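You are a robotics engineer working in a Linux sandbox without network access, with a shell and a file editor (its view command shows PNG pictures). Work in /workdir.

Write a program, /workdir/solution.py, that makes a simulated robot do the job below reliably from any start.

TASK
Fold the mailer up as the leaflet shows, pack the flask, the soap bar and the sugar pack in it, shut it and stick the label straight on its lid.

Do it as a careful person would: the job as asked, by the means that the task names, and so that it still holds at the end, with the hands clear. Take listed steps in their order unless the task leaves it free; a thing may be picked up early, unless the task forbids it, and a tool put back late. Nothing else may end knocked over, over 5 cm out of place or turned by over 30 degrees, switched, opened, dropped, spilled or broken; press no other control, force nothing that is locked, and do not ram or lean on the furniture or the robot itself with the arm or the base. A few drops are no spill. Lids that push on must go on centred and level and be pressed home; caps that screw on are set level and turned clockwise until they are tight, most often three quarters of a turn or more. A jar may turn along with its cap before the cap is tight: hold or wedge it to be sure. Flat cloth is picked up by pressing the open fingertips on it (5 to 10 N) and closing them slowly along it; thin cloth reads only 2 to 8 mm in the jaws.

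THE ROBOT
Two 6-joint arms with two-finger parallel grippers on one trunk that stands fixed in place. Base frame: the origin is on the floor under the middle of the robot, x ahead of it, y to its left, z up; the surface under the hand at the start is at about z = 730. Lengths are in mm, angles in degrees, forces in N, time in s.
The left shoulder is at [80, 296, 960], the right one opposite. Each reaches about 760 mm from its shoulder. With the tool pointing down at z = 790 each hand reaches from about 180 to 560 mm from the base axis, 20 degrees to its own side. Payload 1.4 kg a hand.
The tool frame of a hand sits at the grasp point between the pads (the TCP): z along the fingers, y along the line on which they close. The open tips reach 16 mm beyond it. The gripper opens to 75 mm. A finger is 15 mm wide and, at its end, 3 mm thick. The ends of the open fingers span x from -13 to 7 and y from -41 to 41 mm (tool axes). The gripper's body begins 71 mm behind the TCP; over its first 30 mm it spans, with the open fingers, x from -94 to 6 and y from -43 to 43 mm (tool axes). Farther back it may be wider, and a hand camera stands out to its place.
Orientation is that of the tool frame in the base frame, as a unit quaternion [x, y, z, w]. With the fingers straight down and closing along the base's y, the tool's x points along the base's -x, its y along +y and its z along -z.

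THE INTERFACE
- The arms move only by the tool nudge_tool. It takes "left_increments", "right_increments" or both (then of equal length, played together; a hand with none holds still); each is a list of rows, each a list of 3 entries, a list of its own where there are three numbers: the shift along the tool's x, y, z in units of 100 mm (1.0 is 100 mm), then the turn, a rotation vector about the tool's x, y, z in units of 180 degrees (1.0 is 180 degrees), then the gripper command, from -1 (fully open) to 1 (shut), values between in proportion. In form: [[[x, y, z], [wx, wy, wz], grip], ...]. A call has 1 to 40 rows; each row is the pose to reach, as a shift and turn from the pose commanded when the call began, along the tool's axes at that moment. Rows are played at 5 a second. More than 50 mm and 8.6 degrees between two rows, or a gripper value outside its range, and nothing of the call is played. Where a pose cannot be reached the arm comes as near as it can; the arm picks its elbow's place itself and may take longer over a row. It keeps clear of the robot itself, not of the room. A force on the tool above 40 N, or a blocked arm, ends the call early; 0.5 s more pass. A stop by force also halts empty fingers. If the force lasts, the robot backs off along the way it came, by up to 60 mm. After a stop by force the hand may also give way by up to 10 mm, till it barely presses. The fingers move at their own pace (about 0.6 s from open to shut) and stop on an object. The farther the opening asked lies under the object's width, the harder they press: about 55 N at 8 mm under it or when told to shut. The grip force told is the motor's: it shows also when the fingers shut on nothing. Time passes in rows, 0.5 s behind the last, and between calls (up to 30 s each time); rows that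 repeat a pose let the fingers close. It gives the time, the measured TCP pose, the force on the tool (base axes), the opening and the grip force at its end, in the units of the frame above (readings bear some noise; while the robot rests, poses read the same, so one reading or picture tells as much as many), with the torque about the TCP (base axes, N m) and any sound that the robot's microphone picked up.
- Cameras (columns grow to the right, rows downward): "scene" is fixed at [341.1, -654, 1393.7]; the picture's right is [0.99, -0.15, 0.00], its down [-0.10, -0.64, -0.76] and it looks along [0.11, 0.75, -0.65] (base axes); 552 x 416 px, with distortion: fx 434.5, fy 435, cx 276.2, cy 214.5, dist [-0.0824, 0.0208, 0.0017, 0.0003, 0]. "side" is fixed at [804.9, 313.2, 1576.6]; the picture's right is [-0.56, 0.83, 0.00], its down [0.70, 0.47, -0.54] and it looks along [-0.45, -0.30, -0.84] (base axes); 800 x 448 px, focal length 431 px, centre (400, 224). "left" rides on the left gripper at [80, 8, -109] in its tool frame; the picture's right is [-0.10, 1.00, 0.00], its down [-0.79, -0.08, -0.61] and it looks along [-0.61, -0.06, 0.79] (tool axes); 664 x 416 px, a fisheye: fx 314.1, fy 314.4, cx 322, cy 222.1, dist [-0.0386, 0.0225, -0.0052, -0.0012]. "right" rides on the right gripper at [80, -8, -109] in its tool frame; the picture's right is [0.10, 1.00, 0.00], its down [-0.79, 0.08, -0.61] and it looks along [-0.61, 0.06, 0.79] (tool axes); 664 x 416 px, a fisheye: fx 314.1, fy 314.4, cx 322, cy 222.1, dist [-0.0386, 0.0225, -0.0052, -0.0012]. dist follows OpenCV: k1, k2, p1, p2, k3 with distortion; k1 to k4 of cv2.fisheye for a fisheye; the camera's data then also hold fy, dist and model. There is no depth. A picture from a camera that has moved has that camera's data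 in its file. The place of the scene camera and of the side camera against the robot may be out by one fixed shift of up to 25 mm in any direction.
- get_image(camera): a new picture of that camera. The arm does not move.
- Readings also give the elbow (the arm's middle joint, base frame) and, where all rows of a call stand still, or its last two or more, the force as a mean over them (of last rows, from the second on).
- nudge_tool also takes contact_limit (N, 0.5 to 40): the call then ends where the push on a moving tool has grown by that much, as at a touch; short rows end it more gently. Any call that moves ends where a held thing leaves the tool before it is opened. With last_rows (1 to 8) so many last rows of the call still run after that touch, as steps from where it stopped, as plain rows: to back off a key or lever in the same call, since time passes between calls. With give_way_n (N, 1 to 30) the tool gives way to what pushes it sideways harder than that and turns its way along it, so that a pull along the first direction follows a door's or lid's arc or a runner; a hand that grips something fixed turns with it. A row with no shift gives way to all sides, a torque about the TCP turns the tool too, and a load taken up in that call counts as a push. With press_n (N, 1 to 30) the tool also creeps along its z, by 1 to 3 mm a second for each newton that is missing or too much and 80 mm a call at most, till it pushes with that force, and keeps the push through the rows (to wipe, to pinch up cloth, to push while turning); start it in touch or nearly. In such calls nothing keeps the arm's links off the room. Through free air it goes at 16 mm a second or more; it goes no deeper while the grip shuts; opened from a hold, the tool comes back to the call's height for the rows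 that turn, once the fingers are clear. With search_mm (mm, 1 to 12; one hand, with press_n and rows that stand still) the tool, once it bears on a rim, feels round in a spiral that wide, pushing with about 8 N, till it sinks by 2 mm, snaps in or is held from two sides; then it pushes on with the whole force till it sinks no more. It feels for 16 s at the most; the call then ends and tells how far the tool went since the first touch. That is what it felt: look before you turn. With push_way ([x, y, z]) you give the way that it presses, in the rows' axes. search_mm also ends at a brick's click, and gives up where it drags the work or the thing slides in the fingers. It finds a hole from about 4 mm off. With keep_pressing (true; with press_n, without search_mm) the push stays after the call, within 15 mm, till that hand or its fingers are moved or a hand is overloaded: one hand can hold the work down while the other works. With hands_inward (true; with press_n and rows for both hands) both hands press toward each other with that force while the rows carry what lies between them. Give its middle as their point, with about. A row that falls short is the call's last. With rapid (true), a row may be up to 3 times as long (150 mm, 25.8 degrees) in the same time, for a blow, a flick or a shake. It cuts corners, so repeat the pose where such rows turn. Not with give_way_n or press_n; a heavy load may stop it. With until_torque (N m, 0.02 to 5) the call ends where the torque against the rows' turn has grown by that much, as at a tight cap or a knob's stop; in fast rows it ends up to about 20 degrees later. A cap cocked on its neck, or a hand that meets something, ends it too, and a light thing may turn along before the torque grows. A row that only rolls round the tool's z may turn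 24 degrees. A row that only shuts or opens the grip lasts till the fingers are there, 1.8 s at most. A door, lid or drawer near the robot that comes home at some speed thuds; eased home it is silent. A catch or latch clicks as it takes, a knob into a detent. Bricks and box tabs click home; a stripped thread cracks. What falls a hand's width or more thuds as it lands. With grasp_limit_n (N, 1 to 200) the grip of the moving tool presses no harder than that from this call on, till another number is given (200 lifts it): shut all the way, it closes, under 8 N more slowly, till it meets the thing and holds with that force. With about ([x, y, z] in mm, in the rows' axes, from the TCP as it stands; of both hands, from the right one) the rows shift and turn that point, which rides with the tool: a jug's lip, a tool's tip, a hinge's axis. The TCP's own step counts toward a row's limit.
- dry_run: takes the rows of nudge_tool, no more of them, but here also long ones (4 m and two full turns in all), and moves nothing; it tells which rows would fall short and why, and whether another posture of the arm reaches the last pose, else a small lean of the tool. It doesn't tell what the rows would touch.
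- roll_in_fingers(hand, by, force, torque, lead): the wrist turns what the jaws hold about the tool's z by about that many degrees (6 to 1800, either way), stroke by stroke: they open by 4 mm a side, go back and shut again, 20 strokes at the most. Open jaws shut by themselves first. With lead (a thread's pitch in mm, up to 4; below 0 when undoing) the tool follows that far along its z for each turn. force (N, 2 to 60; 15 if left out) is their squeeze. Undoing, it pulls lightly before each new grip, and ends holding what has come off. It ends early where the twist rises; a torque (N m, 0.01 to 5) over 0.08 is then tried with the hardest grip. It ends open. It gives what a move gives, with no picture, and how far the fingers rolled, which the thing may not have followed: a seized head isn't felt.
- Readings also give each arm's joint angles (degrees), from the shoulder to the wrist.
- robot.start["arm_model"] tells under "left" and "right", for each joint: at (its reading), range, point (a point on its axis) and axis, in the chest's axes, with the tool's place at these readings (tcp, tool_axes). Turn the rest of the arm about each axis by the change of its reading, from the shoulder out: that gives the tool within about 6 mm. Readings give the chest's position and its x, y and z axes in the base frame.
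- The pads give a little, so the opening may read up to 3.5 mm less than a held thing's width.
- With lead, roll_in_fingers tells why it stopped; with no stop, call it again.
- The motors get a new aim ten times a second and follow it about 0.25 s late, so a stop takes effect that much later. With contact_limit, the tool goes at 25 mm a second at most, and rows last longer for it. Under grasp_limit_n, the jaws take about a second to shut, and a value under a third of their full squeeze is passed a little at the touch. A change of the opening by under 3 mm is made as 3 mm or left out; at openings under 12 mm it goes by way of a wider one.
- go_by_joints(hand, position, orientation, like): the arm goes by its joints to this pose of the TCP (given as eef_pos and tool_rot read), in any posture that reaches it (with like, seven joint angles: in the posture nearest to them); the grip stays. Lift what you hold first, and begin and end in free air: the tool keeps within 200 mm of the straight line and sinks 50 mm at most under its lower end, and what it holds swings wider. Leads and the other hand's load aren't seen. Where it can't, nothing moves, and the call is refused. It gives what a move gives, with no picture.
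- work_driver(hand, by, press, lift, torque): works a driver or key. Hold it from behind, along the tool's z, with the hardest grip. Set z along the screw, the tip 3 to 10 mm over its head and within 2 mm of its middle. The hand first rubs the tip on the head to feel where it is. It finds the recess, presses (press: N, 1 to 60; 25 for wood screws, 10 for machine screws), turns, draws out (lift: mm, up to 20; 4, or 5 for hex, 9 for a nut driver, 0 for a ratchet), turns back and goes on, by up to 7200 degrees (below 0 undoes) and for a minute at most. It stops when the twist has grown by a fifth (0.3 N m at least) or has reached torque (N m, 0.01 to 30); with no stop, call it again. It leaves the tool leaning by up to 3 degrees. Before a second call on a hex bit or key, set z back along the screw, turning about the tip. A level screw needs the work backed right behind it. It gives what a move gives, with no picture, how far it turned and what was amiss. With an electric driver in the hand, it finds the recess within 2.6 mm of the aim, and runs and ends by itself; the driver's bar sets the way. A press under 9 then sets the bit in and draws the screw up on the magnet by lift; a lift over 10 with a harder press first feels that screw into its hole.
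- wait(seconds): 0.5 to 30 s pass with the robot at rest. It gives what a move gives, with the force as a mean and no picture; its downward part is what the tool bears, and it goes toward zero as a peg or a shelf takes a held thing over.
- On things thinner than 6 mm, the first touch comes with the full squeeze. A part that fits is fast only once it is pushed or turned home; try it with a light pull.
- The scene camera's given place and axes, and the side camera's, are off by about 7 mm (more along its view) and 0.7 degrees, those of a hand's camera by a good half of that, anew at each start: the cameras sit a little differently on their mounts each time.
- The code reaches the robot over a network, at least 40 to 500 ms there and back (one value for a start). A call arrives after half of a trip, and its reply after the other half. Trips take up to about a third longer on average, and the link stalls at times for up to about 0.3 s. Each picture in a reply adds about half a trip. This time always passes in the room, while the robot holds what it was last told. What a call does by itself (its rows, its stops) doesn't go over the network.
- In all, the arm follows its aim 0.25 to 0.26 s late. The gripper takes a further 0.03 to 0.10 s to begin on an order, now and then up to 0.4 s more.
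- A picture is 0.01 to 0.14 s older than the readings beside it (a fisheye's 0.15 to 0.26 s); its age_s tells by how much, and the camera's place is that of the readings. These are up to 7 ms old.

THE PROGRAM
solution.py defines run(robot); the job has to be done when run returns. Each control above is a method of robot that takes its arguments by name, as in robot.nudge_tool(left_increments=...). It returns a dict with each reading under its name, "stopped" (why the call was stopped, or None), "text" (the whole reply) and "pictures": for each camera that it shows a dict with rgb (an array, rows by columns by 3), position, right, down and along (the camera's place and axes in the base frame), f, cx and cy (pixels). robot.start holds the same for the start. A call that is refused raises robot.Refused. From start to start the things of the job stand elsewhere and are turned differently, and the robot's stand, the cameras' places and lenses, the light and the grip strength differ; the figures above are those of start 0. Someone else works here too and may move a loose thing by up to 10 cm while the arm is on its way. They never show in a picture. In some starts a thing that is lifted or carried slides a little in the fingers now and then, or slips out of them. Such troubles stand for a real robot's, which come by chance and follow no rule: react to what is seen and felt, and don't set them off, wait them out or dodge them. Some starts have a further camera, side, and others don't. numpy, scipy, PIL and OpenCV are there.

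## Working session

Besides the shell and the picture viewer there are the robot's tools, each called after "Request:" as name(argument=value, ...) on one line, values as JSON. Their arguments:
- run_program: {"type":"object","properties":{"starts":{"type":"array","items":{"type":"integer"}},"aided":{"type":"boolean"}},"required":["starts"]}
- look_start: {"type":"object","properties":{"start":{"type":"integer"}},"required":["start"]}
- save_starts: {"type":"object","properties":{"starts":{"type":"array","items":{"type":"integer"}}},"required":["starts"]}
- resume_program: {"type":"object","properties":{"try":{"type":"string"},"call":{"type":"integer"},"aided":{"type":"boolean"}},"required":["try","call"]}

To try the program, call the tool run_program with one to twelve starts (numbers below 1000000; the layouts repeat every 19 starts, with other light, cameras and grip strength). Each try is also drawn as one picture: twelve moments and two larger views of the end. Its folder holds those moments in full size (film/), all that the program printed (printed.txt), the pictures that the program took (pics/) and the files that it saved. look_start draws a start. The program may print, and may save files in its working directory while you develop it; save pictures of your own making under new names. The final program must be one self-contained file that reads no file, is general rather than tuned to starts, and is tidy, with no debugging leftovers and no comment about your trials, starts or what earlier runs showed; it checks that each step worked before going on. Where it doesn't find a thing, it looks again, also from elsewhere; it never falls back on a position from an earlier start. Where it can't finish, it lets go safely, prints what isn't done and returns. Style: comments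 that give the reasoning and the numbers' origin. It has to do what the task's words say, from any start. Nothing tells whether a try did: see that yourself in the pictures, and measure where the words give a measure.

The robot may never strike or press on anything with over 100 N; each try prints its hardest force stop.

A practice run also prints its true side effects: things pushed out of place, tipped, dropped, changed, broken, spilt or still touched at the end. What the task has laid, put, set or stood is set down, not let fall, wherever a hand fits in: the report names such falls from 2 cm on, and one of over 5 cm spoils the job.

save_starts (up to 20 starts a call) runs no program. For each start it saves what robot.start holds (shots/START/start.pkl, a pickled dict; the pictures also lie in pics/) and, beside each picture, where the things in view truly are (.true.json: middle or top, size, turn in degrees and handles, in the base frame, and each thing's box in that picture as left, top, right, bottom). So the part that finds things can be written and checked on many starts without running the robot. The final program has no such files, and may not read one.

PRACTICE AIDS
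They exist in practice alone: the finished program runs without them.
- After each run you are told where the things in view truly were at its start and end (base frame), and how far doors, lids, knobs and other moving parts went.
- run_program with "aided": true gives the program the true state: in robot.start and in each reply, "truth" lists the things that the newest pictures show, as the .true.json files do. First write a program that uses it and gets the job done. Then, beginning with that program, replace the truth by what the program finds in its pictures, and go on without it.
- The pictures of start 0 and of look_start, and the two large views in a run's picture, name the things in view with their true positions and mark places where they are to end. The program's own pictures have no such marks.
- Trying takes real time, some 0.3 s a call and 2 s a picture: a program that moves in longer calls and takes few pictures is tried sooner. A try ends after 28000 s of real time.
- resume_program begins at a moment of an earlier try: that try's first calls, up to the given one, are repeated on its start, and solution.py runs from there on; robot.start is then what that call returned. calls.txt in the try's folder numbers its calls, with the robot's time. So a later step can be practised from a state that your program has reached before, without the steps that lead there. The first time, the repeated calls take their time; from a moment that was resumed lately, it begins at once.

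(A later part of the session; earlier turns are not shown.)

```bash
cd /workdir && export OMP_NUM_THREADS=1; cat > /tmp/e5.py <<'E'
import sys; sys.path.insert(0,'/workdir/tools')
from ed import *
sub('pack',"""        return self.at(self.LABEL_SPOT + [0, Y - 12, Z], rot('x', lean) @ upright(bearing, pitch), self.lower_tip(grip, opening))""",
"""        R = rot('x', min(lean, 45 - abs(pitch) / 4)) @ upright(bearing, pitch)
        return self.at(self.LABEL_SPOT + [0, Y - 12, Z], R, self.lower_tip(grip, opening))""")
put('pack',"    LABEL_GRIPS = ","\n    @staticmethod\n    def lower_tip","""    LABEL_GRIPS = [(bearing, lean, pitch) for lean in (50, 42, 35, 28, 23) for bearing, pitch in ((0, 0), (180, 0), (0, 15), (180, -30), (180, -44))]
""")
sub('pack',"""            keys = self.peeling_path(grip) + [(self.laying_pose(grip, 7, 70), 0), (self.laying_pose(grip, 0, 3, 22), 22),
                                              (self.pinning_pose(grip, 22), 22), (self.pinning_pose(grip, 56), 56)]
""","""            keys = self.peeling_path(grip)
            keys += [(pose(60 * UP) @ T, opening) for T, opening in keys[::3]]
            keys += [(self.laying_pose(grip, 7, 70), 0), (self.laying_pose(grip, 0, 3, 22), 22),
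                     (self.pinning_pose(grip, 22), 22), (self.pinning_pose(grip, 56), 56)]
""")
sub('pack',"pose(90 * UP) @ path[-1]","pose(60 * UP) @ path[-1]")
E
python3 /tmp/e5.py; cat > exp/lab.py <<'E'
RESCUE = False
CAP = 900
def experiment(d):
    Packer.LABEL_SPOT = np.array([12, 1, 3.0])
    k = int(d.start['left_eef_pos'][0] * 10) % 3
    Packer.LABEL_GRIPS = [g for g in Packer.LABEL_GRIPS if g[1] <= (50, 35, 23)[k]]
    b = whole(d, 1)
    for st in STAGES[-2:-1]:
        try: b.perform(st[1])
        except Failure as e: d.say('FAIL', e); break
        finally:
            t, m = d.truth['label'], d.truth['mailer']
            d.say('LABEL', (rot('z', -m['yaw']) @ np.subtract(t['centre'], m['centre'])).round(), round(wrap(t['yaw'] - m['yaw'])), t['tilt'])
    b.withdraw()
E
python3 tools/build.py lab; tools/mocks.sh 0 1 4 5 7 11 12 16 18 2 13 6; N=2 tools/mocksum.sh 0 1 4 5 7 11 12 16 18 2 13 6 | cut -c1-130; grep -h "\] label" /tmp/mock/{0,1,4,5,7,11,12,16,18,2,13,6}.txt | tr '\n' ' '
```

```text
== 0 mock ok, calls 83, 2 s slides 0
== 1 mock ok, calls 82, 2 s slides 0
== 4 mock ok, calls 82, 2 s slides 0
== 5 mock ok, calls 59, 1 s slides 0
== 7 mock ok, calls 59, 1 s slides 0
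== 11 mock ok, calls 82, 2 s slides 0
== 12 mock ok, calls 82, 2 s slides 0
== 16 mock ok, calls 59, 1 s slides 0
== 18 mock ok, calls 59, 1 s slides 0
== 2 mock ok, calls 59, 1 s slides 0
== 13 mock ok, calls 59, 1 s slides 0
== 6 mock ok, calls 82, 2 s slides 0
[58] label 0 50 0 1 [58] label 0 50 0 1.0 [58] label 0 35 0 1 [58] label 0 28 15 0.1 [58] label 0 23 0 0.5 [58] label 0 28 0 0.2 
```

```bash
cd /workdir && for n in 5 7 16 18 2 13; do grep -h "FAIL" /tmp/mock/$n.txt; done; cat > /tmp/ls2.py <<'E'
import sys,pickle; sys.path.insert(0,'/workdir/tools')
from lib import *
class R: pass
Packer.LABEL_SPOT = np.array([12, 1, 3.0])
for n in range(19):
    r=R(); r.start=pickle.load(open(f'/workdir/shots/{n}/start.pkl','rb')); b=Job(r); t=layout(n)['label']; m=layout(n)['mailer']
    L=pose(t['centre'],rot('z',t['yaw'])); b.things['label']=Block(L,BOUNDS['label'])
    b.tracker.put(pose(m['centre'],rot('z',m['yaw'])))
    g=(0,28,0); p=b.peeling_path(g)
    k2=[(b.laying_pose(g,7,70),0),(b.laying_pose(g,0,3,22),22),(b.pinning_pose(g,56),56)]
    print(n,np.round(m['centre'][:2]),round(m['yaw']),[round(b.rate('right',[k],but=['label']),1) for k in p+k2])
E
python3 /tmp/ls2.py | sed 's/np.float64//g'
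```

```text
[58] FAIL no hand can get at the label
[58] FAIL no hand can get at the label
[58] FAIL no hand can get at the label
[58] FAIL no hand can get at the label
[58] FAIL no hand can get at the label
[58] FAIL no hand can get at the label
0 [371.  35.] -127 [1, 1, 1, 1, 1, 1, 1]
1 [359.   7.] -103 [1, 1, 1, 1, 1, 1, 1]
2 [356. 137.] -130 [1, 1, 1, 1, (-6.9), (-6.9), (-4.2)]
3 [279.  22.] -87 [1, 1, 1, 1, (-1.3), (-4.0), 1]
4 [370. -72.] -112 [1, 1, 1, 1, 1, 1, 1]
5 [300. -69.] -109 [1, 1, 1, 1, (-0.7), (-1.4), 1]
6 [334. -68.] -99 [(0.6), (1.0), (0.7), (0.8), (0.1), (0.2), 1]
7 [311. -53.] -98 [(0.8), 1, (1.0), 1, (-0.7), (-1.4), 1]
8 [236. -50.] -100 [1, 1, 1, 1, (-2.5), (-4.6), (0.6)]
9 [243. 152.] -82 [1, 1, 1, 1, (-2.7), (-4.6), (0.5)]
10 [388. 133.] -85 [1, 1, 1, 1, 1, 1, (-6.9)]
11 [330. -24.] -73 [(0.6), 1, (1.0), 1, (-0.7), (-0.8), 1]
12 [333.  29.] -96 [1, 1, 1, 1, (-0.1), (-0.1), 1]
13 [283. -17.] -114 [(0.5), (0.8), (0.7), (0.8), (-1.0), (-2.0), 1]
14 [293.  25.] -83 [1, 1, 1, 1, (-1.0), (-3.2), 1]
15 [275. 162.] -84 [(-2.8), (-1.9), (-2.2), (-2.1), (-1.3), (-4.4), (-2.7)]
16 [297. -54.] -94 [1, 1, 1, 1, (-0.7), (-2.6), 1]
17 [272.  58.] -86 [1, 1, 1, 1, (-1.5), (-4.5), 1]
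18 [319.  78.] -95 [1, 1, 1, 1, (-0.7), (-1.0), 1]
```

```bash
cd /workdir && export OMP_NUM_THREADS=1; sed -i 's/\[12, 1, 3.0\]/[12, 160, 3.0]/' exp/lab.py; python3 tools/build.py lab; tools/mocks.sh 0 1 2 3 5 6 7 8 9 11 13 14 15 16 17 18; for n in 0 1 2 3 5 6 7 8 9 11 13 14 15 16 17 18; do echo $n $(grep -hE "\] label|FAIL|BAD" /tmp/mock/$n.txt | cut -c1-60); done
```

```text
0 [58] label 0 50 15 1
1 [58] FAIL no hand can get at the label
2 [58] label 0 23 15 1
3 [58] label 0 50 15 1
5 [58] label 0 35 0 1
6 [58] label 0 23 0 0.6
7 [58] label 0 23 0 1
8 [58] label 0 35 0 1
9 [58] FAIL no hand can get at the label
11 [58] FAIL no hand can get at the label
13 [58] label 0 23 0 1.0
14 [56] label 180 35 -30 -0.2 [70] BAD right ['lay_label:2152', 'put_label_on:2335'] {'tab [71] BAD right ['lay_label:2154', 'put_label_on:2335'] {'tab
15 [58] FAIL no hand can get at the label
16 [58] label 0 23 0 1
17 [58] label 0 50 15 0.3
18 [58] FAIL no hand can get at the label
```

Request:
run_program(starts=[0,2,3,5,6,7,8,12,13,14,16,17], aided=true)

```text
start 0: the program ran to its end; ended at 199 s after 83 calls; force stops 0; side effects: none; picture: runs/087_start0/film.png
truly, at the start (base frame, mm): mailer middle [371.0, 35.0, 731.0], turned -127.0 degrees; flask middle [413.0, 320.0, 740.0], turned -149.0 degrees; mailer inside top [374.0, 33.0, 733.0], turned -127.0 degrees; soap bar middle [638.0, 232.0, 740.0], turned -177.0 degrees; sugar pack middle [545.0, 276.0, 740.0], turned 113.0 degrees; label middle [491.0, -295.0, 805.0], turned -98.0 degrees; mailer right outer wall middle [290.0, -72.0, 731.0], turned to -0.0 degrees (shut 90.0, open 0.0); mailer right wall top middle [268.0, -100.0, 731.0], turned to 0.0 degrees (shut 90.0, open 0.0); mailer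 right front ear middle [224.0, -12.0, 731.0], turned to -0.0 degrees (shut 90.0, open 0.0); mailer right inner wall middle [248.0, -128.0, 731.0], turned to 0.0 degrees (shut 90.0, open 0.0); mailer left front ear middle [376.0, 190.0, 731.0], turned to -0.0 degrees (shut 90.0, open 0.0); mailer right back ear middle [366.0, -119.0, 731.0], turned to 0.0 degrees (shut 90.0, open 0.0); mailer front wall middle [299.0, 90.0, 731.0], turned to 0.0 degrees (shut 90.0, open 0.0); mailer left outer wall middle [453.0, 143.0, 731.0], turned to -0.0 degrees (shut 90.0, open 0.0); mailer left wall top middle [474.0, 171.0, 731.0], turned to 0.0 degrees (shut 90.0, open 0.0); mailer back wall middle [443.0, -20.0, 731.0], turned to -0.0 degrees (shut 90.0, open 0.0)
truly, at the end (base frame, mm): mailer middle [373.0, 34.0, 732.0], turned -126.0 degrees; flask middle [413.0, 320.0, 740.0], turned -149.0 degrees; mailer inside top [376.0, 31.0, 733.0], turned -126.0 degrees; soap bar middle [638.0, 232.0, 740.0], turned -177.0 degrees; sugar pack middle [545.0, 276.0, 740.0], turned 113.0 degrees; label middle [494.0, -72.0, 734.0], turned -127.0 degrees; mailer left front ear middle [376.0, 188.0, 732.0], turned to 0.1 degrees (shut 90.0, open 0.0); label feeder middle [550.0, -303.0, 767.0], turned -98.0 degrees; mailer right lid wing middle [451.0, -166.0, 732.0], turned to 0.0 degrees (shut 90.0, open 0.0); mailer right inner wall middle [253.0, -131.0, 732.0], turned to 0.0 degrees (shut 90.0, open 0.0); mailer left inner wall middle [494.0, 199.0, 732.0], turned to -0.0 degrees (shut 90.0, open 0.0); mailer right back ear middle [371.0, -121.0, 732.0], turned to 0.1 degrees (shut 90.0, open 0.0); mailer left wall top middle [473.0, 171.0, 732.0], turned to -0.0 degrees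 (shut 90.0, open 0.0); mailer right wall top middle [273.0, -103.0, 732.0], turned to 0.0 degrees (shut 90.0, open 0.0); mailer left outer wall middle [453.0, 143.0, 732.0], turned to 0.1 degrees (shut 90.0, open 0.0); mailer front wall middle [300.0, 87.0, 732.0], turned to 0.0 degrees (shut 90.0, open 0.0)
truly, parts that move: mailer right outer wall turns from 90 (shut) to 0 (open) degrees: -0 at the start, -0 to -0 on the way, -0 at the end; mailer right wall top turns from 90 (shut) to 0 (open) degrees: 0 at the start, 0 to 0 on the way, 0 at the end; mailer right front ear turns from 90 (shut) to 0 (open) degrees: -0 at the start, -0 to -0 on the way, -0 at the end; mailer right inner wall turns from 90 (shut) to 0 (open) degrees: 0 at the start, 0 to 0 on the way, 0 at the end; mailer left front ear turns from 90 (shut) to 0 (open) degrees: -0 at the start, -0 to 0.1 on the way, 0.1 at the end; mailer right back ear turns from 90 (shut) to 0 (open) degrees: 0 at the start, 0 to 0.1 on the way, 0.1 at the end; mailer front wall turns from 90 (shut) to 0 (open) degrees: 0 at the start, 0 to 0 on the way, 0 at the end; mailer left outer wall turns from 90 (shut) to 0 (open) degrees: -0 at the start, -0 to 0.1 on the way, 0.1 at the end

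start 2: the program ran to its end; ended at 204 s after 82 calls; force stops 0; side effects: none; picture: runs/087_start2/film.png
truly, at the start (base frame, mm): mailer middle [356.0, 137.0, 731.0], turned -130.0 degrees; flask middle [368.0, 407.0, 740.0], turned 121.0 degrees; mailer inside top [359.0, 135.0, 733.0], turned -130.0 degrees; soap bar middle [594.0, 221.0, 740.0], turned -85.0 degrees; sugar pack middle [521.0, 373.0, 740.0], turned 175.0 degrees; label middle [368.0, -313.0, 805.0], turned -117.0 degrees; mailer right wall top middle [247.0, 6.0, 731.0], turned to 0.0 degrees (shut 90.0, open 0.0); mailer right outer wall middle [270.0, 33.0, 731.0], turned to -0.0 degrees (shut 90.0, open 0.0); mailer right inner wall middle [226.0, -20.0, 731.0], turned to 0.0 degrees (shut 90.0, open 0.0); mailer right back ear middle [344.0, -17.0, 731.0], turned to 0.0 degrees (shut 90.0, open 0.0); mailer left front ear middle [368.0, 291.0, 731.0], turned to -0.0 degrees (shut 90.0, open 0.0); mailer right front ear middle [207.0, 97.0, 731.0], turned to -0.0 degrees (shut 90.0, open 0.0); mailer front wall middle [287.0, 195.0, 731.0], turned to 0.0 degrees (shut 90.0, open 0.0); mailer right lid wing middle [421.0, -67.0, 731.0], turned to 0.0 degrees (shut 90.0, open 0.0); mailer left outer wall middle [442.0, 241.0, 731.0], turned to -0.0 degrees (shut 90.0, open 0.0); mailer back wall middle [426.0, 79.0, 731.0], turned to -0.0 degrees (shut 90.0, open 0.0)
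truly, at the end (base frame, mm): mailer middle [359.0, 133.0, 732.0], turned -130.0 degrees; flask middle [368.0, 407.0, 740.0], turned 121.0 degrees; mailer inside top [362.0, 131.0, 733.0], turned -130.0 degrees; soap bar middle [594.0, 221.0, 740.0], turned -85.0 degrees; sugar pack middle [521.0, 373.0, 740.0], turned 175.0 degrees; label middle [481.0, 18.0, 734.0], turned -131.0 degrees; label feeder middle [422.0, -340.0, 767.0], turned -117.0 degrees; mailer left front ear middle [371.0, 288.0, 732.0], turned to 0.0 degrees (shut 90.0, open 0.0); mailer front wall middle [290.0, 191.0, 732.0], turned to 0.0 degrees (shut 90.0, open 0.0); mailer left wall top middle [468.0, 264.0, 732.0], turned to -0.0 degrees (shut 90.0, open 0.0); mailer left outer wall middle [446.0, 237.0, 732.0], turned to 0.0 degrees (shut 90.0, open 0.0); mailer left inner wall middle [490.0, 290.0, 732.0], turned to -0.0 degrees (shut 90.0, open 0.0); mailer left back ear middle [508.0, 173.0, 732.0], turned to 0.0 degrees (shut 90.0, open 0.0); mailer right front ear middle [210.0, 94.0, 732.0], turned to 0.0 degrees (shut 90.0, open 0.0); mailer right lid wing middle [424.0, -70.0, 732.0], turned to 0.0 degrees (shut 90.0, open 0.0); mailer back wall middle [429.0, 75.0, 732.0], turned to -0.0 degrees (shut 90.0, open 0.0)
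truly, parts that move: mailer right wall top turns from 90 (shut) to 0 (open) degrees: 0 at the start, 0 to 0 on the way, -0 at the end; mailer right outer wall turns from 90 (shut) to 0 (open) degrees: -0 at the start, -0 to -0 on the way, 0 at the end; mailer right inner wall turns from 90 (shut) to 0 (open) degrees: 0 at the start, 0 to 0 on the way, 0 at the end; mailer right back ear turns from 90 (shut) to 0 (open) degrees: 0 at the start, 0 to 0 on the way, 0 at the end; mailer left front ear turns from 90 (shut) to 0 (open) degrees: -0 at the start, -0 to -0 on the way, 0 at the end; mailer right front ear turns from 90 (shut) to 0 (open) degrees: -0 at the start, -0 to -0 on the way, 0 at the end; mailer front wall turns from 90 (shut) to 0 (open) degrees: 0 at the start, 0 to 0 on the way, 0 at the end; mailer right lid wing turns from 90 (shut) to 0 (open) degrees: 0 at the start, 0 to 0 on the way, 0 at the end

start 3: the program ran to its end; ended at 205 s after 82 calls; force stops 0; side effects: none; picture: runs/087_start3/film.png
truly, at the start (base frame, mm): mailer middle [279.0, 22.0, 731.0], turned -87.0 degrees; flask middle [273.0, 367.0, 740.0], turned 125.0 degrees; mailer inside top [283.0, 22.0, 733.0], turned -87.0 degrees; soap bar middle [460.0, 218.0, 740.0], turned -92.0 degrees; sugar pack middle [591.0, 226.0, 740.0], turned -151.0 degrees; label middle [549.0, -324.0, 805.0], turned -121.0 degrees; mailer right outer wall middle [287.0, -113.0, 731.0], turned to 0.0 degrees (shut 90.0, open 0.0); mailer right back ear middle [376.0, -99.0, 731.0], turned to 0.0 degrees (shut 90.0, open 0.0); mailer right wall top middle [289.0, -148.0, 731.0], turned to -0.0 degrees (shut 90.0, open 0.0); mailer right inner wall middle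 [291.0, -182.0, 732.0], turned to 0.0 degrees (shut 90.0, open 0.0); mailer left back ear middle [361.0, 153.0, 731.0], turned to 0.0 degrees (shut 90.0, open 0.0); mailer left wall top middle [269.0, 192.0, 731.0], turned to -0.0 degrees (shut 90.0, open 0.0); mailer left inner wall middle [267.0, 226.0, 732.0], turned to 0.0 degrees (shut 90.0, open 0.0); mailer left outer wall middle [271.0, 157.0, 731.0], turned to 0.0 degrees (shut 90.0, open 0.0); mailer right front ear middle [198.0, -109.0, 731.0], turned to -0.0 degrees (shut 90.0, open 0.0); mailer back wall middle [370.0, 27.0, 731.0], turned to -0.0 degrees (shut 90.0, open 0.0)
truly, at the end (base frame, mm): mailer middle [283.0, 22.0, 732.0], turned -87.0 degrees; flask middle [273.0, 367.0, 740.0], turned 125.0 degrees; mailer inside top [287.0, 22.0, 733.0], turned -87.0 degrees; soap bar middle [460.0, 219.0, 740.0], turned -92.0 degrees; sugar pack middle [591.0, 226.0, 740.0], turned -151.0 degrees; label middle [437.0, 16.0, 733.0], turned -106.0 degrees; mailer left inner wall middle [271.0, 226.0, 732.0], turned to -0.0 degrees (shut 90.0, open 0.0); mailer left wall top middle [273.0, 192.0, 732.0], turned to -0.0 degrees (shut 90.0, open 0.0); mailer right inner wall middle [295.0, -182.0, 732.0], turned to -0.0 degrees (shut 90.0, open 0.0); mailer left outer wall middle [275.0, 157.0, 732.0], turned to 0.0 degrees (shut 90.0, open 0.0); mailer left back ear middle [365.0, 153.0, 732.0], turned to 0.0 degrees (shut 90.0, open 0.0); mailer right wall top middle [293.0, -147.0, 732.0], turned to -0.0 degrees (shut 90.0, open 0.0); label feeder middle [600.0, -355.0, 767.0], turned -121.0 degrees; mailer left front ear middle [187.0, 143.0, 732.0], turned to 0.0 degrees (shut 90.0, open 0.0);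 mailer left lid wing middle [456.0, 148.0, 732.0], turned to 0.0 degrees (shut 90.0, open 0.0); mailer right outer wall middle [291.0, -113.0, 732.0], turned to 0.0 degrees (shut 90.0, open 0.0)
truly, parts that move: mailer right outer wall turns from 90 (shut) to 0 (open) degrees: 0 at the start, 0 to 0 on the way, 0 at the end; mailer right back ear turns from 90 (shut) to 0 (open) degrees: 0 at the start, 0 to 0 on the way, 0 at the end; mailer right wall top turns from 90 (shut) to 0 (open) degrees: -0 at the start, -0 to -0 on the way, -0 at the end; mailer right inner wall turns from 90 (shut) to 0 (open) degrees: 0 at the start, 0 to 0 on the way, -0 at the end; mailer left back ear turns from 90 (shut) to 0 (open) degrees: 0 at the start, 0 to 0 on the way, 0 at the end; mailer left wall top turns from 90 (shut) to 0 (open) degrees: -0 at the start, -0 to -0 on the way, -0 at the end; mailer left inner wall turns from 90 (shut) to 0 (open) degrees: 0 at the start, 0 to 0 on the way, -0 at the end; mailer left outer wall turns from 90 (shut) to 0 (open) degrees: 0 at the start, 0 to 0 on the way, 0 at the end

start 5: the program ran to its end; ended at 188 s after 82 calls; force stops 0; side effects: none; picture: runs/087_start5/film.png
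truly, at the start (base frame, mm): mailer middle [300.0, -69.0, 731.0], turned -109.0 degrees; flask middle [366.0, 363.0, 740.0], turned 14.0 degrees; mailer inside top [304.0, -70.0, 733.0], turned -109.0 degrees; soap bar middle [527.0, 206.0, 740.0], turned -82.0 degrees; sugar pack middle [340.0, 210.0, 740.0], turned 99.0 degrees; label middle [388.0, -403.0, 805.0], turned -102.0 degrees; mailer left inner wall middle [367.0, 124.0, 731.0], turned to 0.0 degrees (shut 90.0, open 0.0); mailer back wall middle [385.0, -99.0, 731.0], turned to -0.0 degrees (shut 90.0, open 0.0); mailer right outer wall middle [256.0, -196.0, 731.0], turned to -0.0 degrees (shut 90.0, open 0.0); mailer left wall top middle [356.0, 92.0, 731.0], turned to 0.0 degrees (shut 90.0, open 0.0); mailer right back ear middle [343.0, -217.0, 731.0], turned to 0.0 degrees (shut 90.0, open 0.0); mailer front wall middle [215.0, -39.0, 731.0], turned to 0.0 degrees (shut 90.0, open 0.0); mailer left outer wall middle [344.0, 59.0, 731.0], turned to -0.0 degrees (shut 90.0, open 0.0); mailer right wall top middle [244.0, -229.0, 731.0], turned to 0.0 degrees (shut 90.0, open 0.0); mailer left front ear middle [257.0, 80.0, 731.0], turned to -0.0 degrees (shut 90.0, open 0.0); mailer right front ear middle [174.0, -159.0, 731.0], turned to -0.0 degrees (shut 90.0, open 0.0)
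truly, at the end (base frame, mm): mailer middle [311.0, -69.0, 732.0], turned -108.0 degrees; flask middle [366.0, 363.0, 740.0], turned 14.0 degrees; mailer inside top [315.0, -70.0, 733.0], turned -108.0 degrees; soap bar middle [527.0, 206.0, 740.0], turned -82.0 degrees; sugar pack middle [340.0, 211.0, 740.0], turned 98.0 degrees; label middle [456.0, -135.0, 734.0], turned -108.0 degrees; label feeder middle [447.0, -415.0, 767.0], turned -102.0 degrees; mailer right inner wall middle [247.0, -263.0, 732.0], turned to -0.0 degrees (shut 90.0, open 0.0); mailer right wall top middle [258.0, -230.0, 732.0], turned to -0.0 degrees (shut 90.0, open 0.0); mailer right back ear middle [356.0, -217.0, 732.0], turned to 0.0 degrees (shut 90.0, open 0.0); mailer right outer wall middle [269.0, -197.0, 732.0], turned to 0.0 degrees (shut 90.0, open 0.0); mailer right lid wing middle [446.0, -235.0, 732.0], turned to 0.0 degrees (shut 90.0, open 0.0); mailer right front ear middle [187.0, -161.0, 732.0], turned to 0.0 degrees (shut 90.0, open 0.0); mailer left inner wall middle [375.0, 125.0, 732.0], turned to -0.0 degrees (shut 90.0, open 0.0); mailer back wall middle [397.0, -97.0, 732.0], turned to -0.0 degrees (shut 90.0, open 0.0); mailer left wall top middle [364.0, 92.0, 732.0], turned to -0.0 degrees (shut 90.0, open 0.0)
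truly, parts that move: mailer left inner wall turns from 90 (shut) to 0 (open) degrees: 0 at the start, 0 to 0 on the way, -0 at the end; mailer back wall turns from 90 (shut) to 0 (open) degrees: -0 at the start, -0 to -0 on the way, -0 at the end; mailer right outer wall turns from 90 (shut) to 0 (open) degrees: -0 at the start, -0 to -0 on the way, 0 at the end; mailer left wall top turns from 90 (shut) to 0 (open) degrees: 0 at the start, 0 to 0 on the way, -0 at the end; mailer right back ear turns from 90 (shut) to 0 (open) degrees: 0 at the start, 0 to 0 on the way, 0 at the end; mailer front wall turns from 90 (shut) to 0 (open) degrees: 0 at the start, 0 to 0 on the way, 0 at the end; mailer left outer wall turns from 90 (shut) to 0 (open) degrees: -0 at the start, -0 to -0 on the way, 0 at the end; mailer right wall top turns from 90 (shut) to 0 (open) degrees: 0 at the start, 0 to 0 on the way, -0 at the end

start 6: the program ran to its end; ended at 212 s after 82 calls; force stops 0; side effects: none; picture: runs/087_start6/film.png
truly, at the start (base frame, mm): mailer middle [334.0, -68.0, 731.0], turned -99.0 degrees; flask middle [465.0, 206.0, 740.0], turned -18.0 degrees; mailer inside top [338.0, -68.0, 733.0], turned -99.0 degrees; soap bar middle [653.0, 300.0, 740.0], turned 170.0 degrees; sugar pack middle [236.0, 383.0, 740.0], turned 83.0 degrees; label middle [301.0, -401.0, 805.0], turned -102.0 degrees; mailer right outer wall middle [313.0, -201.0, 731.0], turned to -0.0 degrees (shut 90.0, open 0.0); mailer front wall middle [245.0, -54.0, 731.0], turned to 0.0 degrees (shut 90.0, open 0.0); mailer right front ear middle [226.0, -179.0, 731.0], turned to -0.0 degrees (shut 90.0, open 0.0); mailer right wall top middle [308.0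, -236.0, 731.0], turned to 0.0 degrees (shut 90.0, open 0.0); mailer right back ear middle [402.0, -206.0, 731.0], turned to 0.0 degrees (shut 90.0, open 0.0); mailer back wall middle [423.0, -82.0, 731.0], turned to -0.0 degrees (shut 90.0, open 0.0); mailer left inner wall middle [365.0, 134.0, 731.0], turned to 0.0 degrees (shut 90.0, open 0.0); mailer right inner wall middle [302.0, -269.0, 731.0], turned to 0.0 degrees (shut 90.0, open 0.0); mailer left wall top middle [360.0, 100.0, 731.0], turned to 0.0 degrees (shut 90.0, open 0.0); mailer left outer wall middle [355.0, 66.0, 731.0], turned to -0.0 degrees (shut 90.0, open 0.0)
truly, at the end (base frame, mm): mailer middle [338.0, -64.0, 732.0], turned -98.0 degrees; flask middle [465.0, 206.0, 740.0], turned -18.0 degrees; mailer inside top [342.0, -65.0, 733.0], turned -98.0 degrees; soap bar middle [653.0, 300.0, 740.0], turned 170.0 degrees; sugar pack middle [236.0, 383.0, 740.0], turned 83.0 degrees; label middle [495.0, -103.0, 734.0], turned -98.0 degrees; label feeder middle [360.0, -413.0, 767.0], turned -102.0 degrees; mailer right inner wall middle [308.0, -266.0, 732.0], turned to -0.0 degrees (shut 90.0, open 0.0); mailer right wall top middle [313.0, -232.0, 732.0], turned to -0.0 degrees (shut 90.0, open 0.0); mailer right outer wall middle [318.0, -198.0, 732.0], turned to 0.0 degrees (shut 90.0, open 0.0); mailer right back ear middle [408.0, -202.0, 732.0], turned to 0.0 degrees (shut 90.0, open 0.0); mailer right front ear middle [231.0, -176.0, 732.0], turned to 0.0 degrees (shut 90.0, open 0.0); mailer left inner wall middle [368.0, 138.0, 732.0], turned to -0.0 degrees (shut 90.0, open 0.0); mailer right lid wing middle [499.0, -205.0, 732.0], turned to 0.0 degrees (shut 90.0, open 0.0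); mailer left wall top middle [363.0, 104.0, 732.0], turned to -0.0 degrees (shut 90.0, open 0.0); mailer left front ear middle [269.0, 74.0, 732.0], turned to 0.1 degrees (shut 90.0, open 0.0)
truly, parts that move: mailer right outer wall turns from 90 (shut) to 0 (open) degrees: -0 at the start, -0 to -0 on the way, 0 at the end; mailer front wall turns from 90 (shut) to 0 (open) degrees: 0 at the start, 0 to 0 on the way, 0 at the end; mailer right front ear turns from 90 (shut) to 0 (open) degrees: -0 at the start, -0 to -0 on the way, 0 at the end; mailer right wall top turns from 90 (shut) to 0 (open) degrees: 0 at the start, 0 to 0 on the way, -0 at the end; mailer right back ear turns from 90 (shut) to 0 (open) degrees: 0 at the start, 0 to 0 on the way, 0 at the end; mailer back wall turns from 90 (shut) to 0 (open) degrees: -0 at the start, -0 to -0 on the way, -0 at the end; mailer left inner wall turns from 90 (shut) to 0 (open) degrees: 0 at the start, 0 to 0 on the way, -0 at the end; mailer right inner wall turns from 90 (shut) to 0 (open) degrees: 0 at the start, 0 to 0 on the way, -0 at the end

start 7: the program ran to its end; ended at 149 s after 61 calls; force stops 0; side effects: none; picture: runs/087_start7/film.png
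truly, at the start (base frame, mm): mailer middle [311.0, -53.0, 731.0], turned -98.0 degrees; flask middle [297.0, 385.0, 740.0], turned 133.0 degrees; mailer inside top [315.0, -53.0, 733.0], turned -98.0 degrees; soap bar middle [556.0, 238.0, 740.0], turned 155.0 degrees; sugar pack middle [401.0, 263.0, 740.0], turned 10.0 degrees; label middle [304.0, -356.0, 805.0], turned -110.0 degrees; mailer back wall middle [401.0, -66.0, 731.0], turned to -0.0 degrees (shut 90.0, open 0.0); mailer front wall middle [222.0, -40.0, 731.0], turned to 0.0 degrees (shut 90.0, open 0.0); mailer right outer wall middle [292.0, -187.0, 731.0], turned to -0.0 degrees (shut 90.0, open 0.0); mailer right back ear middle [382.0, -190.0, 731.0], turned to 0.0 degrees (shut 90.0, open 0.0); mailer right front ear middle [205.0, -165.0, 731.0], turned to -0.0 degrees (shut 90.0, open 0.0); mailer left outer wall middle [330.0, 81.0, 731.0], turned to -0.0 degrees (shut 90.0, open 0.0); mailer right wall top middle [287.0, -221.0, 731.0], turned to 0.0 degrees (shut 90.0, open 0.0); mailer left back ear middle [417.0, 59.0, 731.0], turned to 0.0 degrees (shut 90.0, open 0.0); mailer lid middle [489.0, -78.0, 731.0], turned to -0.0 degrees (shut 90.0, open 0.0); mailer left front ear middle [241.0, 85.0, 731.0], turned to -0.0 degrees (shut 90.0, open 0.0)
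truly, at the end (base frame, mm): mailer middle [311.0, -53.0, 731.0], turned -98.0 degrees; flask middle [297.0, 385.0, 740.0], turned 133.0 degrees; mailer inside top [315.0, -53.0, 733.0], turned -98.0 degrees; soap bar middle [556.0, 238.0, 740.0], turned 155.0 degrees; sugar pack middle [401.0, 263.0, 740.0], turned 10.0 degrees; label middle [304.0, -356.0, 805.0], turned -110.0 degrees; label feeder middle [360.0, -377.0, 767.0], turned -110.0 degrees; mailer right inner wall middle [282.0, -255.0, 731.0], turned to 0.0 degrees (shut 90.0, open 0.0); mailer right wall top middle [287.0, -221.0, 731.0], turned to 0.0 degrees (shut 90.0, open 0.0); mailer right outer wall middle [292.0, -187.0, 731.0], turned to -0.0 degrees (shut 90.0, open 0.0); mailer right back ear middle [382.0, -190.0, 731.0], turned to 0.0 degrees (shut 90.0, open 0.0); mailer right front ear middle [205.0, -165.0, 731.0], turned to -0.0 degrees (shut 90.0, open 0.0); mailer left inner wall middle [340.0, 149.0, 731.0], turned to 0.0 degrees (shut 90.0, open 0.0); mailer right lid wing middle [473.0, -192.0, 731.0], turned to 0.0 degrees (shut 90.0, open 0.0); mailer left wall top middle [335.0, 115.0, 731.0], turned to 0.0 degrees (shut 90.0, open 0.0); mailer left outer wall middle [330.0, 81.0, 731.0], turned to -0.0 degrees (shut 90.0, open 0.0)
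truly, parts that move: mailer back wall turns from 90 (shut) to 0 (open) degrees: -0 at the start, -0 to -0 on the way, -0 at the end; mailer front wall turns from 90 (shut) to 0 (open) degrees: 0 at the start, 0 to 0 on the way, 0 at the end; mailer right outer wall turns from 90 (shut) to 0 (open) degrees: -0 at the start, -0 to -0 on the way, -0 at the end; mailer right back ear turns from 90 (shut) to 0 (open) degrees: 0 at the start, 0 to 0 on the way, 0 at the end; mailer right front ear turns from 90 (shut) to 0 (open) degrees: -0 at the start, -0 to -0 on the way, -0 at the end; mailer left outer wall turns from 90 (shut) to 0 (open) degrees: -0 at the start, -0 to -0 on the way, -0 at the end; mailer right wall top turns from 90 (shut) to 0 (open) degrees: 0 at the start, 0 to 0 on the way, 0 at the end; mailer left back ear turns from 90 (shut) to 0 (open) degrees: 0 at the start, 0 to 0 on the way, 0 at the end

start 8: the program ran to its end; ended at 212 s after 82 calls; force stops 0; side effects: none; picture: runs/087_start8/film.png
truly, at the start (base frame, mm): mailer middle [236.0, -50.0, 731.0], turned -100.0 degrees; flask middle [293.0, 355.0, 740.0], turned 125.0 degrees; mailer inside top [240.0, -51.0, 733.0], turned -100.0 degrees; soap bar middle [430.0, 192.0, 740.0], turned -173.0 degrees; sugar pack middle [452.0, 344.0, 740.0], turned 125.0 degrees; label middle [375.0, -287.0, 805.0], turned -125.0 degrees; mailer back wall middle [326.0, -66.0, 731.0], turned to -0.0 degrees (shut 90.0, open 0.0); mailer lid middle [413.0, -82.0, 731.0], turned to -0.0 degrees (shut 90.0, open 0.0); mailer right back ear middle [302.0, -190.0, 731.0], turned to 0.0 degrees (shut 90.0, open 0.0); mailer left inner wall middle [272.0, 151.0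, 731.0], turned to 0.0 degrees (shut 90.0, open 0.0); mailer right lid wing middle [393.0, -196.0, 731.0], turned to 0.0 degrees (shut 90.0, open 0.0); mailer right outer wall middle [212.0, -183.0, 731.0], turned to -0.0 degrees (shut 90.0, open 0.0); mailer left wall top middle [266.0, 117.0, 731.0], turned to 0.0 degrees (shut 90.0, open 0.0); mailer left back ear middle [346.0, 58.0, 731.0], turned to 0.0 degrees (shut 90.0, open 0.0); mailer left lid wing middle [434.0, 31.0, 731.0], turned to 0.0 degrees (shut 90.0, open 0.0); mailer right wall top middle [206.0, -218.0, 731.0], turned to 0.0 degrees (shut 90.0, open 0.0)
truly, at the end (base frame, mm): mailer middle [238.0, -51.0, 732.0], turned -100.0 degrees; flask middle [293.0, 355.0, 740.0], turned 125.0 degrees; mailer inside top [242.0, -52.0, 733.0], turned -100.0 degrees; soap bar middle [430.0, 192.0, 740.0], turned -173.0 degrees; sugar pack middle [452.0, 344.0, 740.0], turned 125.0 degrees; label middle [402.0, -91.0, 734.0], turned -100.0 degrees; label feeder middle [425.0, -321.0, 767.0], turned -125.0 degrees; mailer right inner wall middle [201.0, -252.0, 732.0], turned to -0.0 degrees (shut 90.0, open 0.0); mailer right back ear middle [303.0, -191.0, 732.0], turned to 0.0 degrees (shut 90.0, open 0.0); mailer right wall top middle [207.0, -218.0, 732.0], turned to -0.0 degrees (shut 90.0, open 0.0); mailer right lid wing middle [394.0, -196.0, 732.0], turned to 0.0 degrees (shut 90.0, open 0.0); mailer right outer wall middle [214.0, -184.0, 732.0], turned to 0.0 degrees (shut 90.0, open 0.0); mailer left inner wall middle [274.0, 150.0, 732.0], turned to -0.0 degrees (shut 90.0, open 0.0); mailer left wall top middle [268.0, 116.0, 732.0], turned to -0.0 degrees (shut 90.0, open 0.0); mailer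 right front ear middle [127.0, -159.0, 732.0], turned to 0.0 degrees (shut 90.0, open 0.0); mailer left outer wall middle [262.0, 82.0, 732.0], turned to -0.0 degrees (shut 90.0, open 0.0)
truly, parts that move: mailer back wall turns from 90 (shut) to 0 (open) degrees: -0 at the start, -0 to -0 on the way, -0 at the end; mailer lid turns from 90 (shut) to 0 (open) degrees: -0 at the start, -0 to -0 on the way, 0 at the end; mailer right back ear turns from 90 (shut) to 0 (open) degrees: 0 at the start, 0 to 0 on the way, 0 at the end; mailer left inner wall turns from 90 (shut) to 0 (open) degrees: 0 at the start, 0 to 0 on the way, -0 at the end; mailer right lid wing turns from 90 (shut) to 0 (open) degrees: 0 at the start, 0 to 0 on the way, 0 at the end; mailer right outer wall turns from 90 (shut) to 0 (open) degrees: -0 at the start, -0 to -0 on the way, 0 at the end; mailer left wall top turns from 90 (shut) to 0 (open) degrees: 0 at the start, 0 to 0 on the way, -0 at the end; mailer left back ear turns from 90 (shut) to 0 (open) degrees: 0 at the start, 0 to 0 on the way, 0 at the end

start 12: the program ran to its end; ended at 167 s after 59 calls; force stops 0; side effects: none; picture: runs/087_start12/film.png
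truly, at the start (base frame, mm): mailer middle [333.0, 29.0, 731.0], turned -96.0 degrees; flask middle [311.0, 352.0, 740.0], turned 73.0 degrees; mailer inside top [337.0, 28.0, 733.0], turned -96.0 degrees; soap bar middle [614.0, 364.0, 740.0], turned 105.0 degrees; sugar pack middle [465.0, 290.0, 740.0], turned -25.0 degrees; label middle [519.0, -341.0, 805.0], turned -88.0 degrees; mailer left inner wall middle [355.0, 231.0, 731.0], turned to 0.0 degrees (shut 90.0, open 0.0); mailer right front ear middle [231.0, -87.0, 731.0], turned to -0.0 degrees (shut 90.0, open 0.0); mailer right outer wall middle [318.0, -106.0, 731.0], turned to -0.0 degrees (shut 90.0, open 0.0); mailer front wall middle [243.0, 38.0, 731.0], turned to 0.0 degrees (shut 90.0, open 0.0); mailer left wall top middle [351.0, 197.0, 731.0], turned to 0.0 degrees (shut 90.0, open 0.0); mailer right wall top middle [315.0, -140.0, 731.0], turned to 0.0 degrees (shut 90.0, open 0.0); mailer right inner wall middle [311.0, -174.0, 731.0], turned to 0.0 degrees (shut 90.0, open 0.0); mailer left outer wall middle [347.0, 163.0, 731.0], turned to -0.0 degrees (shut 90.0, open 0.0); mailer right back ear middle [408.0, -106.0, 731.0], turned to 0.0 degrees (shut 90.0, open 0.0); mailer back wall middle [423.0, 19.0, 731.0], turned to -0.0 degrees (shut 90.0, open 0.0)
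truly, at the end (base frame, mm): mailer middle [333.0, 29.0, 731.0], turned -96.0 degrees; flask middle [311.0, 352.0, 740.0], turned 73.0 degrees; mailer inside top [337.0, 28.0, 733.0], turned -96.0 degrees; soap bar middle [614.0, 364.0, 740.0], turned 105.0 degrees; sugar pack middle [465.0, 290.0, 740.0], turned -25.0 degrees; label middle [519.0, -341.0, 805.0], turned -88.0 degrees; mailer left inner wall middle [355.0, 231.0, 731.0], turned to 0.0 degrees (shut 90.0, open 0.0); mailer left wall top middle [351.0, 197.0, 731.0], turned to 0.0 degrees (shut 90.0, open 0.0); mailer right inner wall middle [311.0, -174.0, 731.0], turned to 0.0 degrees (shut 90.0, open 0.0); mailer left front ear middle [258.0, 163.0, 731.0], turned to -0.0 degrees (shut 90.0, open 0.0); mailer left outer wall middle [347.0, 163.0, 731.0], turned to -0.0 degrees (shut 90.0, open 0.0); mailer right wall top middle [315.0, -140.0, 731.0], turned to 0.0 degrees (shut 90.0, open 0.0); label feeder middle [578.0, -338.0, 767.0], turned -88.0 degrees; mailer left back ear middle [435.0, 144.0, 731.0], turned to 0.0 degrees (shut 90.0, open 0.0); mailer right outer wall middle [318.0, -106.0, 731.0], turned to -0.0 degrees (shut 90.0, open 0.0); mailer right back ear middle [408.0, -106.0, 731.0], turned to 0.0 degrees (shut 90.0, open 0.0)
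truly, parts that move: mailer left inner wall turns from 90 (shut) to 0 (open) degrees: 0 at the start, 0 to 0 on the way, 0 at the end; mailer right front ear turns from 90 (shut) to 0 (open) degrees: -0 at the start, -0 to -0 on the way, -0 at the end; mailer right outer wall turns from 90 (shut) to 0 (open) degrees: -0 at the start, -0 to -0 on the way, -0 at the end; mailer front wall turns from 90 (shut) to 0 (open) degrees: 0 at the start, 0 to 0 on the way, 0 at the end; mailer left wall top turns from 90 (shut) to 0 (open) degrees: 0 at the start, 0 to 0 on the way, 0 at the end; mailer right wall top turns from 90 (shut) to 0 (open) degrees: 0 at the start, 0 to 0 on the way, 0 at the end; mailer right inner wall turns from 90 (shut) to 0 (open) degrees: 0 at the start, 0 to 0 on the way, 0 at the end; mailer left outer wall turns from 90 (shut) to 0 (open) degrees: -0 at the start, -0 to -0 on the way, -0 at the end

start 13: the program ran to its end; ended at 204 s after 85 calls; force stops 0; side effects: none; picture: runs/087_start13/film.png
truly, at the start (base frame, mm): mailer middle [283.0, -17.0, 731.0], turned -114.0 degrees; flask middle [287.0, 398.0, 740.0], turned -154.0 degrees; mailer inside top [287.0, -19.0, 733.0], turned -114.0 degrees; soap bar middle [598.0, 385.0, 740.0], turned 64.0 degrees; sugar pack middle [529.0, 215.0, 740.0], turned -71.0 degrees; label middle [279.0, -311.0, 805.0], turned -106.0 degrees; mailer back wall middle [366.0, -54.0, 731.0], turned to -0.0 degrees (shut 90.0, open 0.0); mailer right back ear middle [313.0, -169.0, 731.0], turned to 0.0 degrees (shut 90.0, open 0.0); mailer right outer wall middle [228.0, -141.0, 731.0], turned to -0.0 degrees (shut 90.0, open 0.0); mailer lid middle [447.0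, -90.0, 731.0], turned to -0.0 degrees (shut 90.0, open 0.0); mailer right wall top middle [214.0, -173.0, 731.0], turned to 0.0 degrees (shut 90.0, open 0.0); mailer left inner wall middle [366.0, 169.0, 731.0], turned to 0.0 degrees (shut 90.0, open 0.0); mailer right lid wing middle [401.0, -196.0, 731.0], turned to 0.0 degrees (shut 90.0, open 0.0); mailer front wall middle [200.0, 19.0, 731.0], turned to 0.0 degrees (shut 90.0, open 0.0); mailer left back ear middle [416.0, 62.0, 731.0], turned to 0.0 degrees (shut 90.0, open 0.0); mailer left wall top middle [352.0, 138.0, 731.0], turned to 0.0 degrees (shut 90.0, open 0.0)
truly, at the end (base frame, mm): mailer middle [286.0, -18.0, 732.0], turned -114.0 degrees; flask middle [287.0, 398.0, 740.0], turned -154.0 degrees; mailer inside top [289.0, -20.0, 733.0], turned -114.0 degrees; soap bar middle [598.0, 385.0, 740.0], turned 64.0 degrees; sugar pack middle [529.0, 215.0, 740.0], turned -71.0 degrees; label middle [277.0, -309.0, 805.0], turned -110.0 degrees; label feeder middle [327.0, -323.0, 767.0], turned -106.0 degrees; mailer right inner wall middle [202.0, -205.0, 732.0], turned to 0.0 degrees (shut 90.0, open 0.0); mailer right lid wing middle [403.0, -197.0, 732.0], turned to 0.0 degrees (shut 90.0, open 0.0); mailer right back ear middle [316.0, -170.0, 732.0], turned to 0.0 degrees (shut 90.0, open 0.0); mailer left inner wall middle [369.0, 168.0, 732.0], turned to 0.0 degrees (shut 90.0, open 0.0); mailer right wall top middle [216.0, -173.0, 732.0], turned to 0.0 degrees (shut 90.0, open 0.0); mailer left wall top middle [355.0, 137.0, 732.0], turned to 0.0 degrees (shut 90.0, open 0.0); mailer right outer wall middle [231.0, -142.0, 732.0], turned to 0.0 degrees (shut 90.0, open 0.0); mailer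 left front ear middle [256.0, 133.0, 732.0], turned to 0.0 degrees (shut 90.0, open 0.0); mailer left outer wall middle [341.0, 105.0, 732.0], turned to -0.0 degrees (shut 90.0, open 0.0)
truly, parts that move: mailer back wall turns from 90 (shut) to 0 (open) degrees: -0 at the start, -0 to -0 on the way, -0 at the end; mailer right back ear turns from 90 (shut) to 0 (open) degrees: 0 at the start, 0 to 0 on the way, 0 at the end; mailer right outer wall turns from 90 (shut) to 0 (open) degrees: -0 at the start, -0 to -0 on the way, 0 at the end; mailer lid turns from 90 (shut) to 0 (open) degrees: -0 at the start, -0 to -0 on the way, 0 at the end; mailer right wall top turns from 90 (shut) to 0 (open) degrees: 0 at the start, 0 to 0 on the way, 0 at the end; mailer left inner wall turns from 90 (shut) to 0 (open) degrees: 0 at the start, 0 to 0 on the way, 0 at the end; mailer right lid wing turns from 90 (shut) to 0 (open) degrees: 0 at the start, 0 to 0 on the way, 0 at the end; mailer front wall turns from 90 (shut) to 0 (open) degrees: 0 at the start, 0 to 0 on the way, 0 at the end

start 14: the program ran to its end; ended at 196 s after 82 calls; force stops 0; side effects: none; picture: runs/087_start14/film.png
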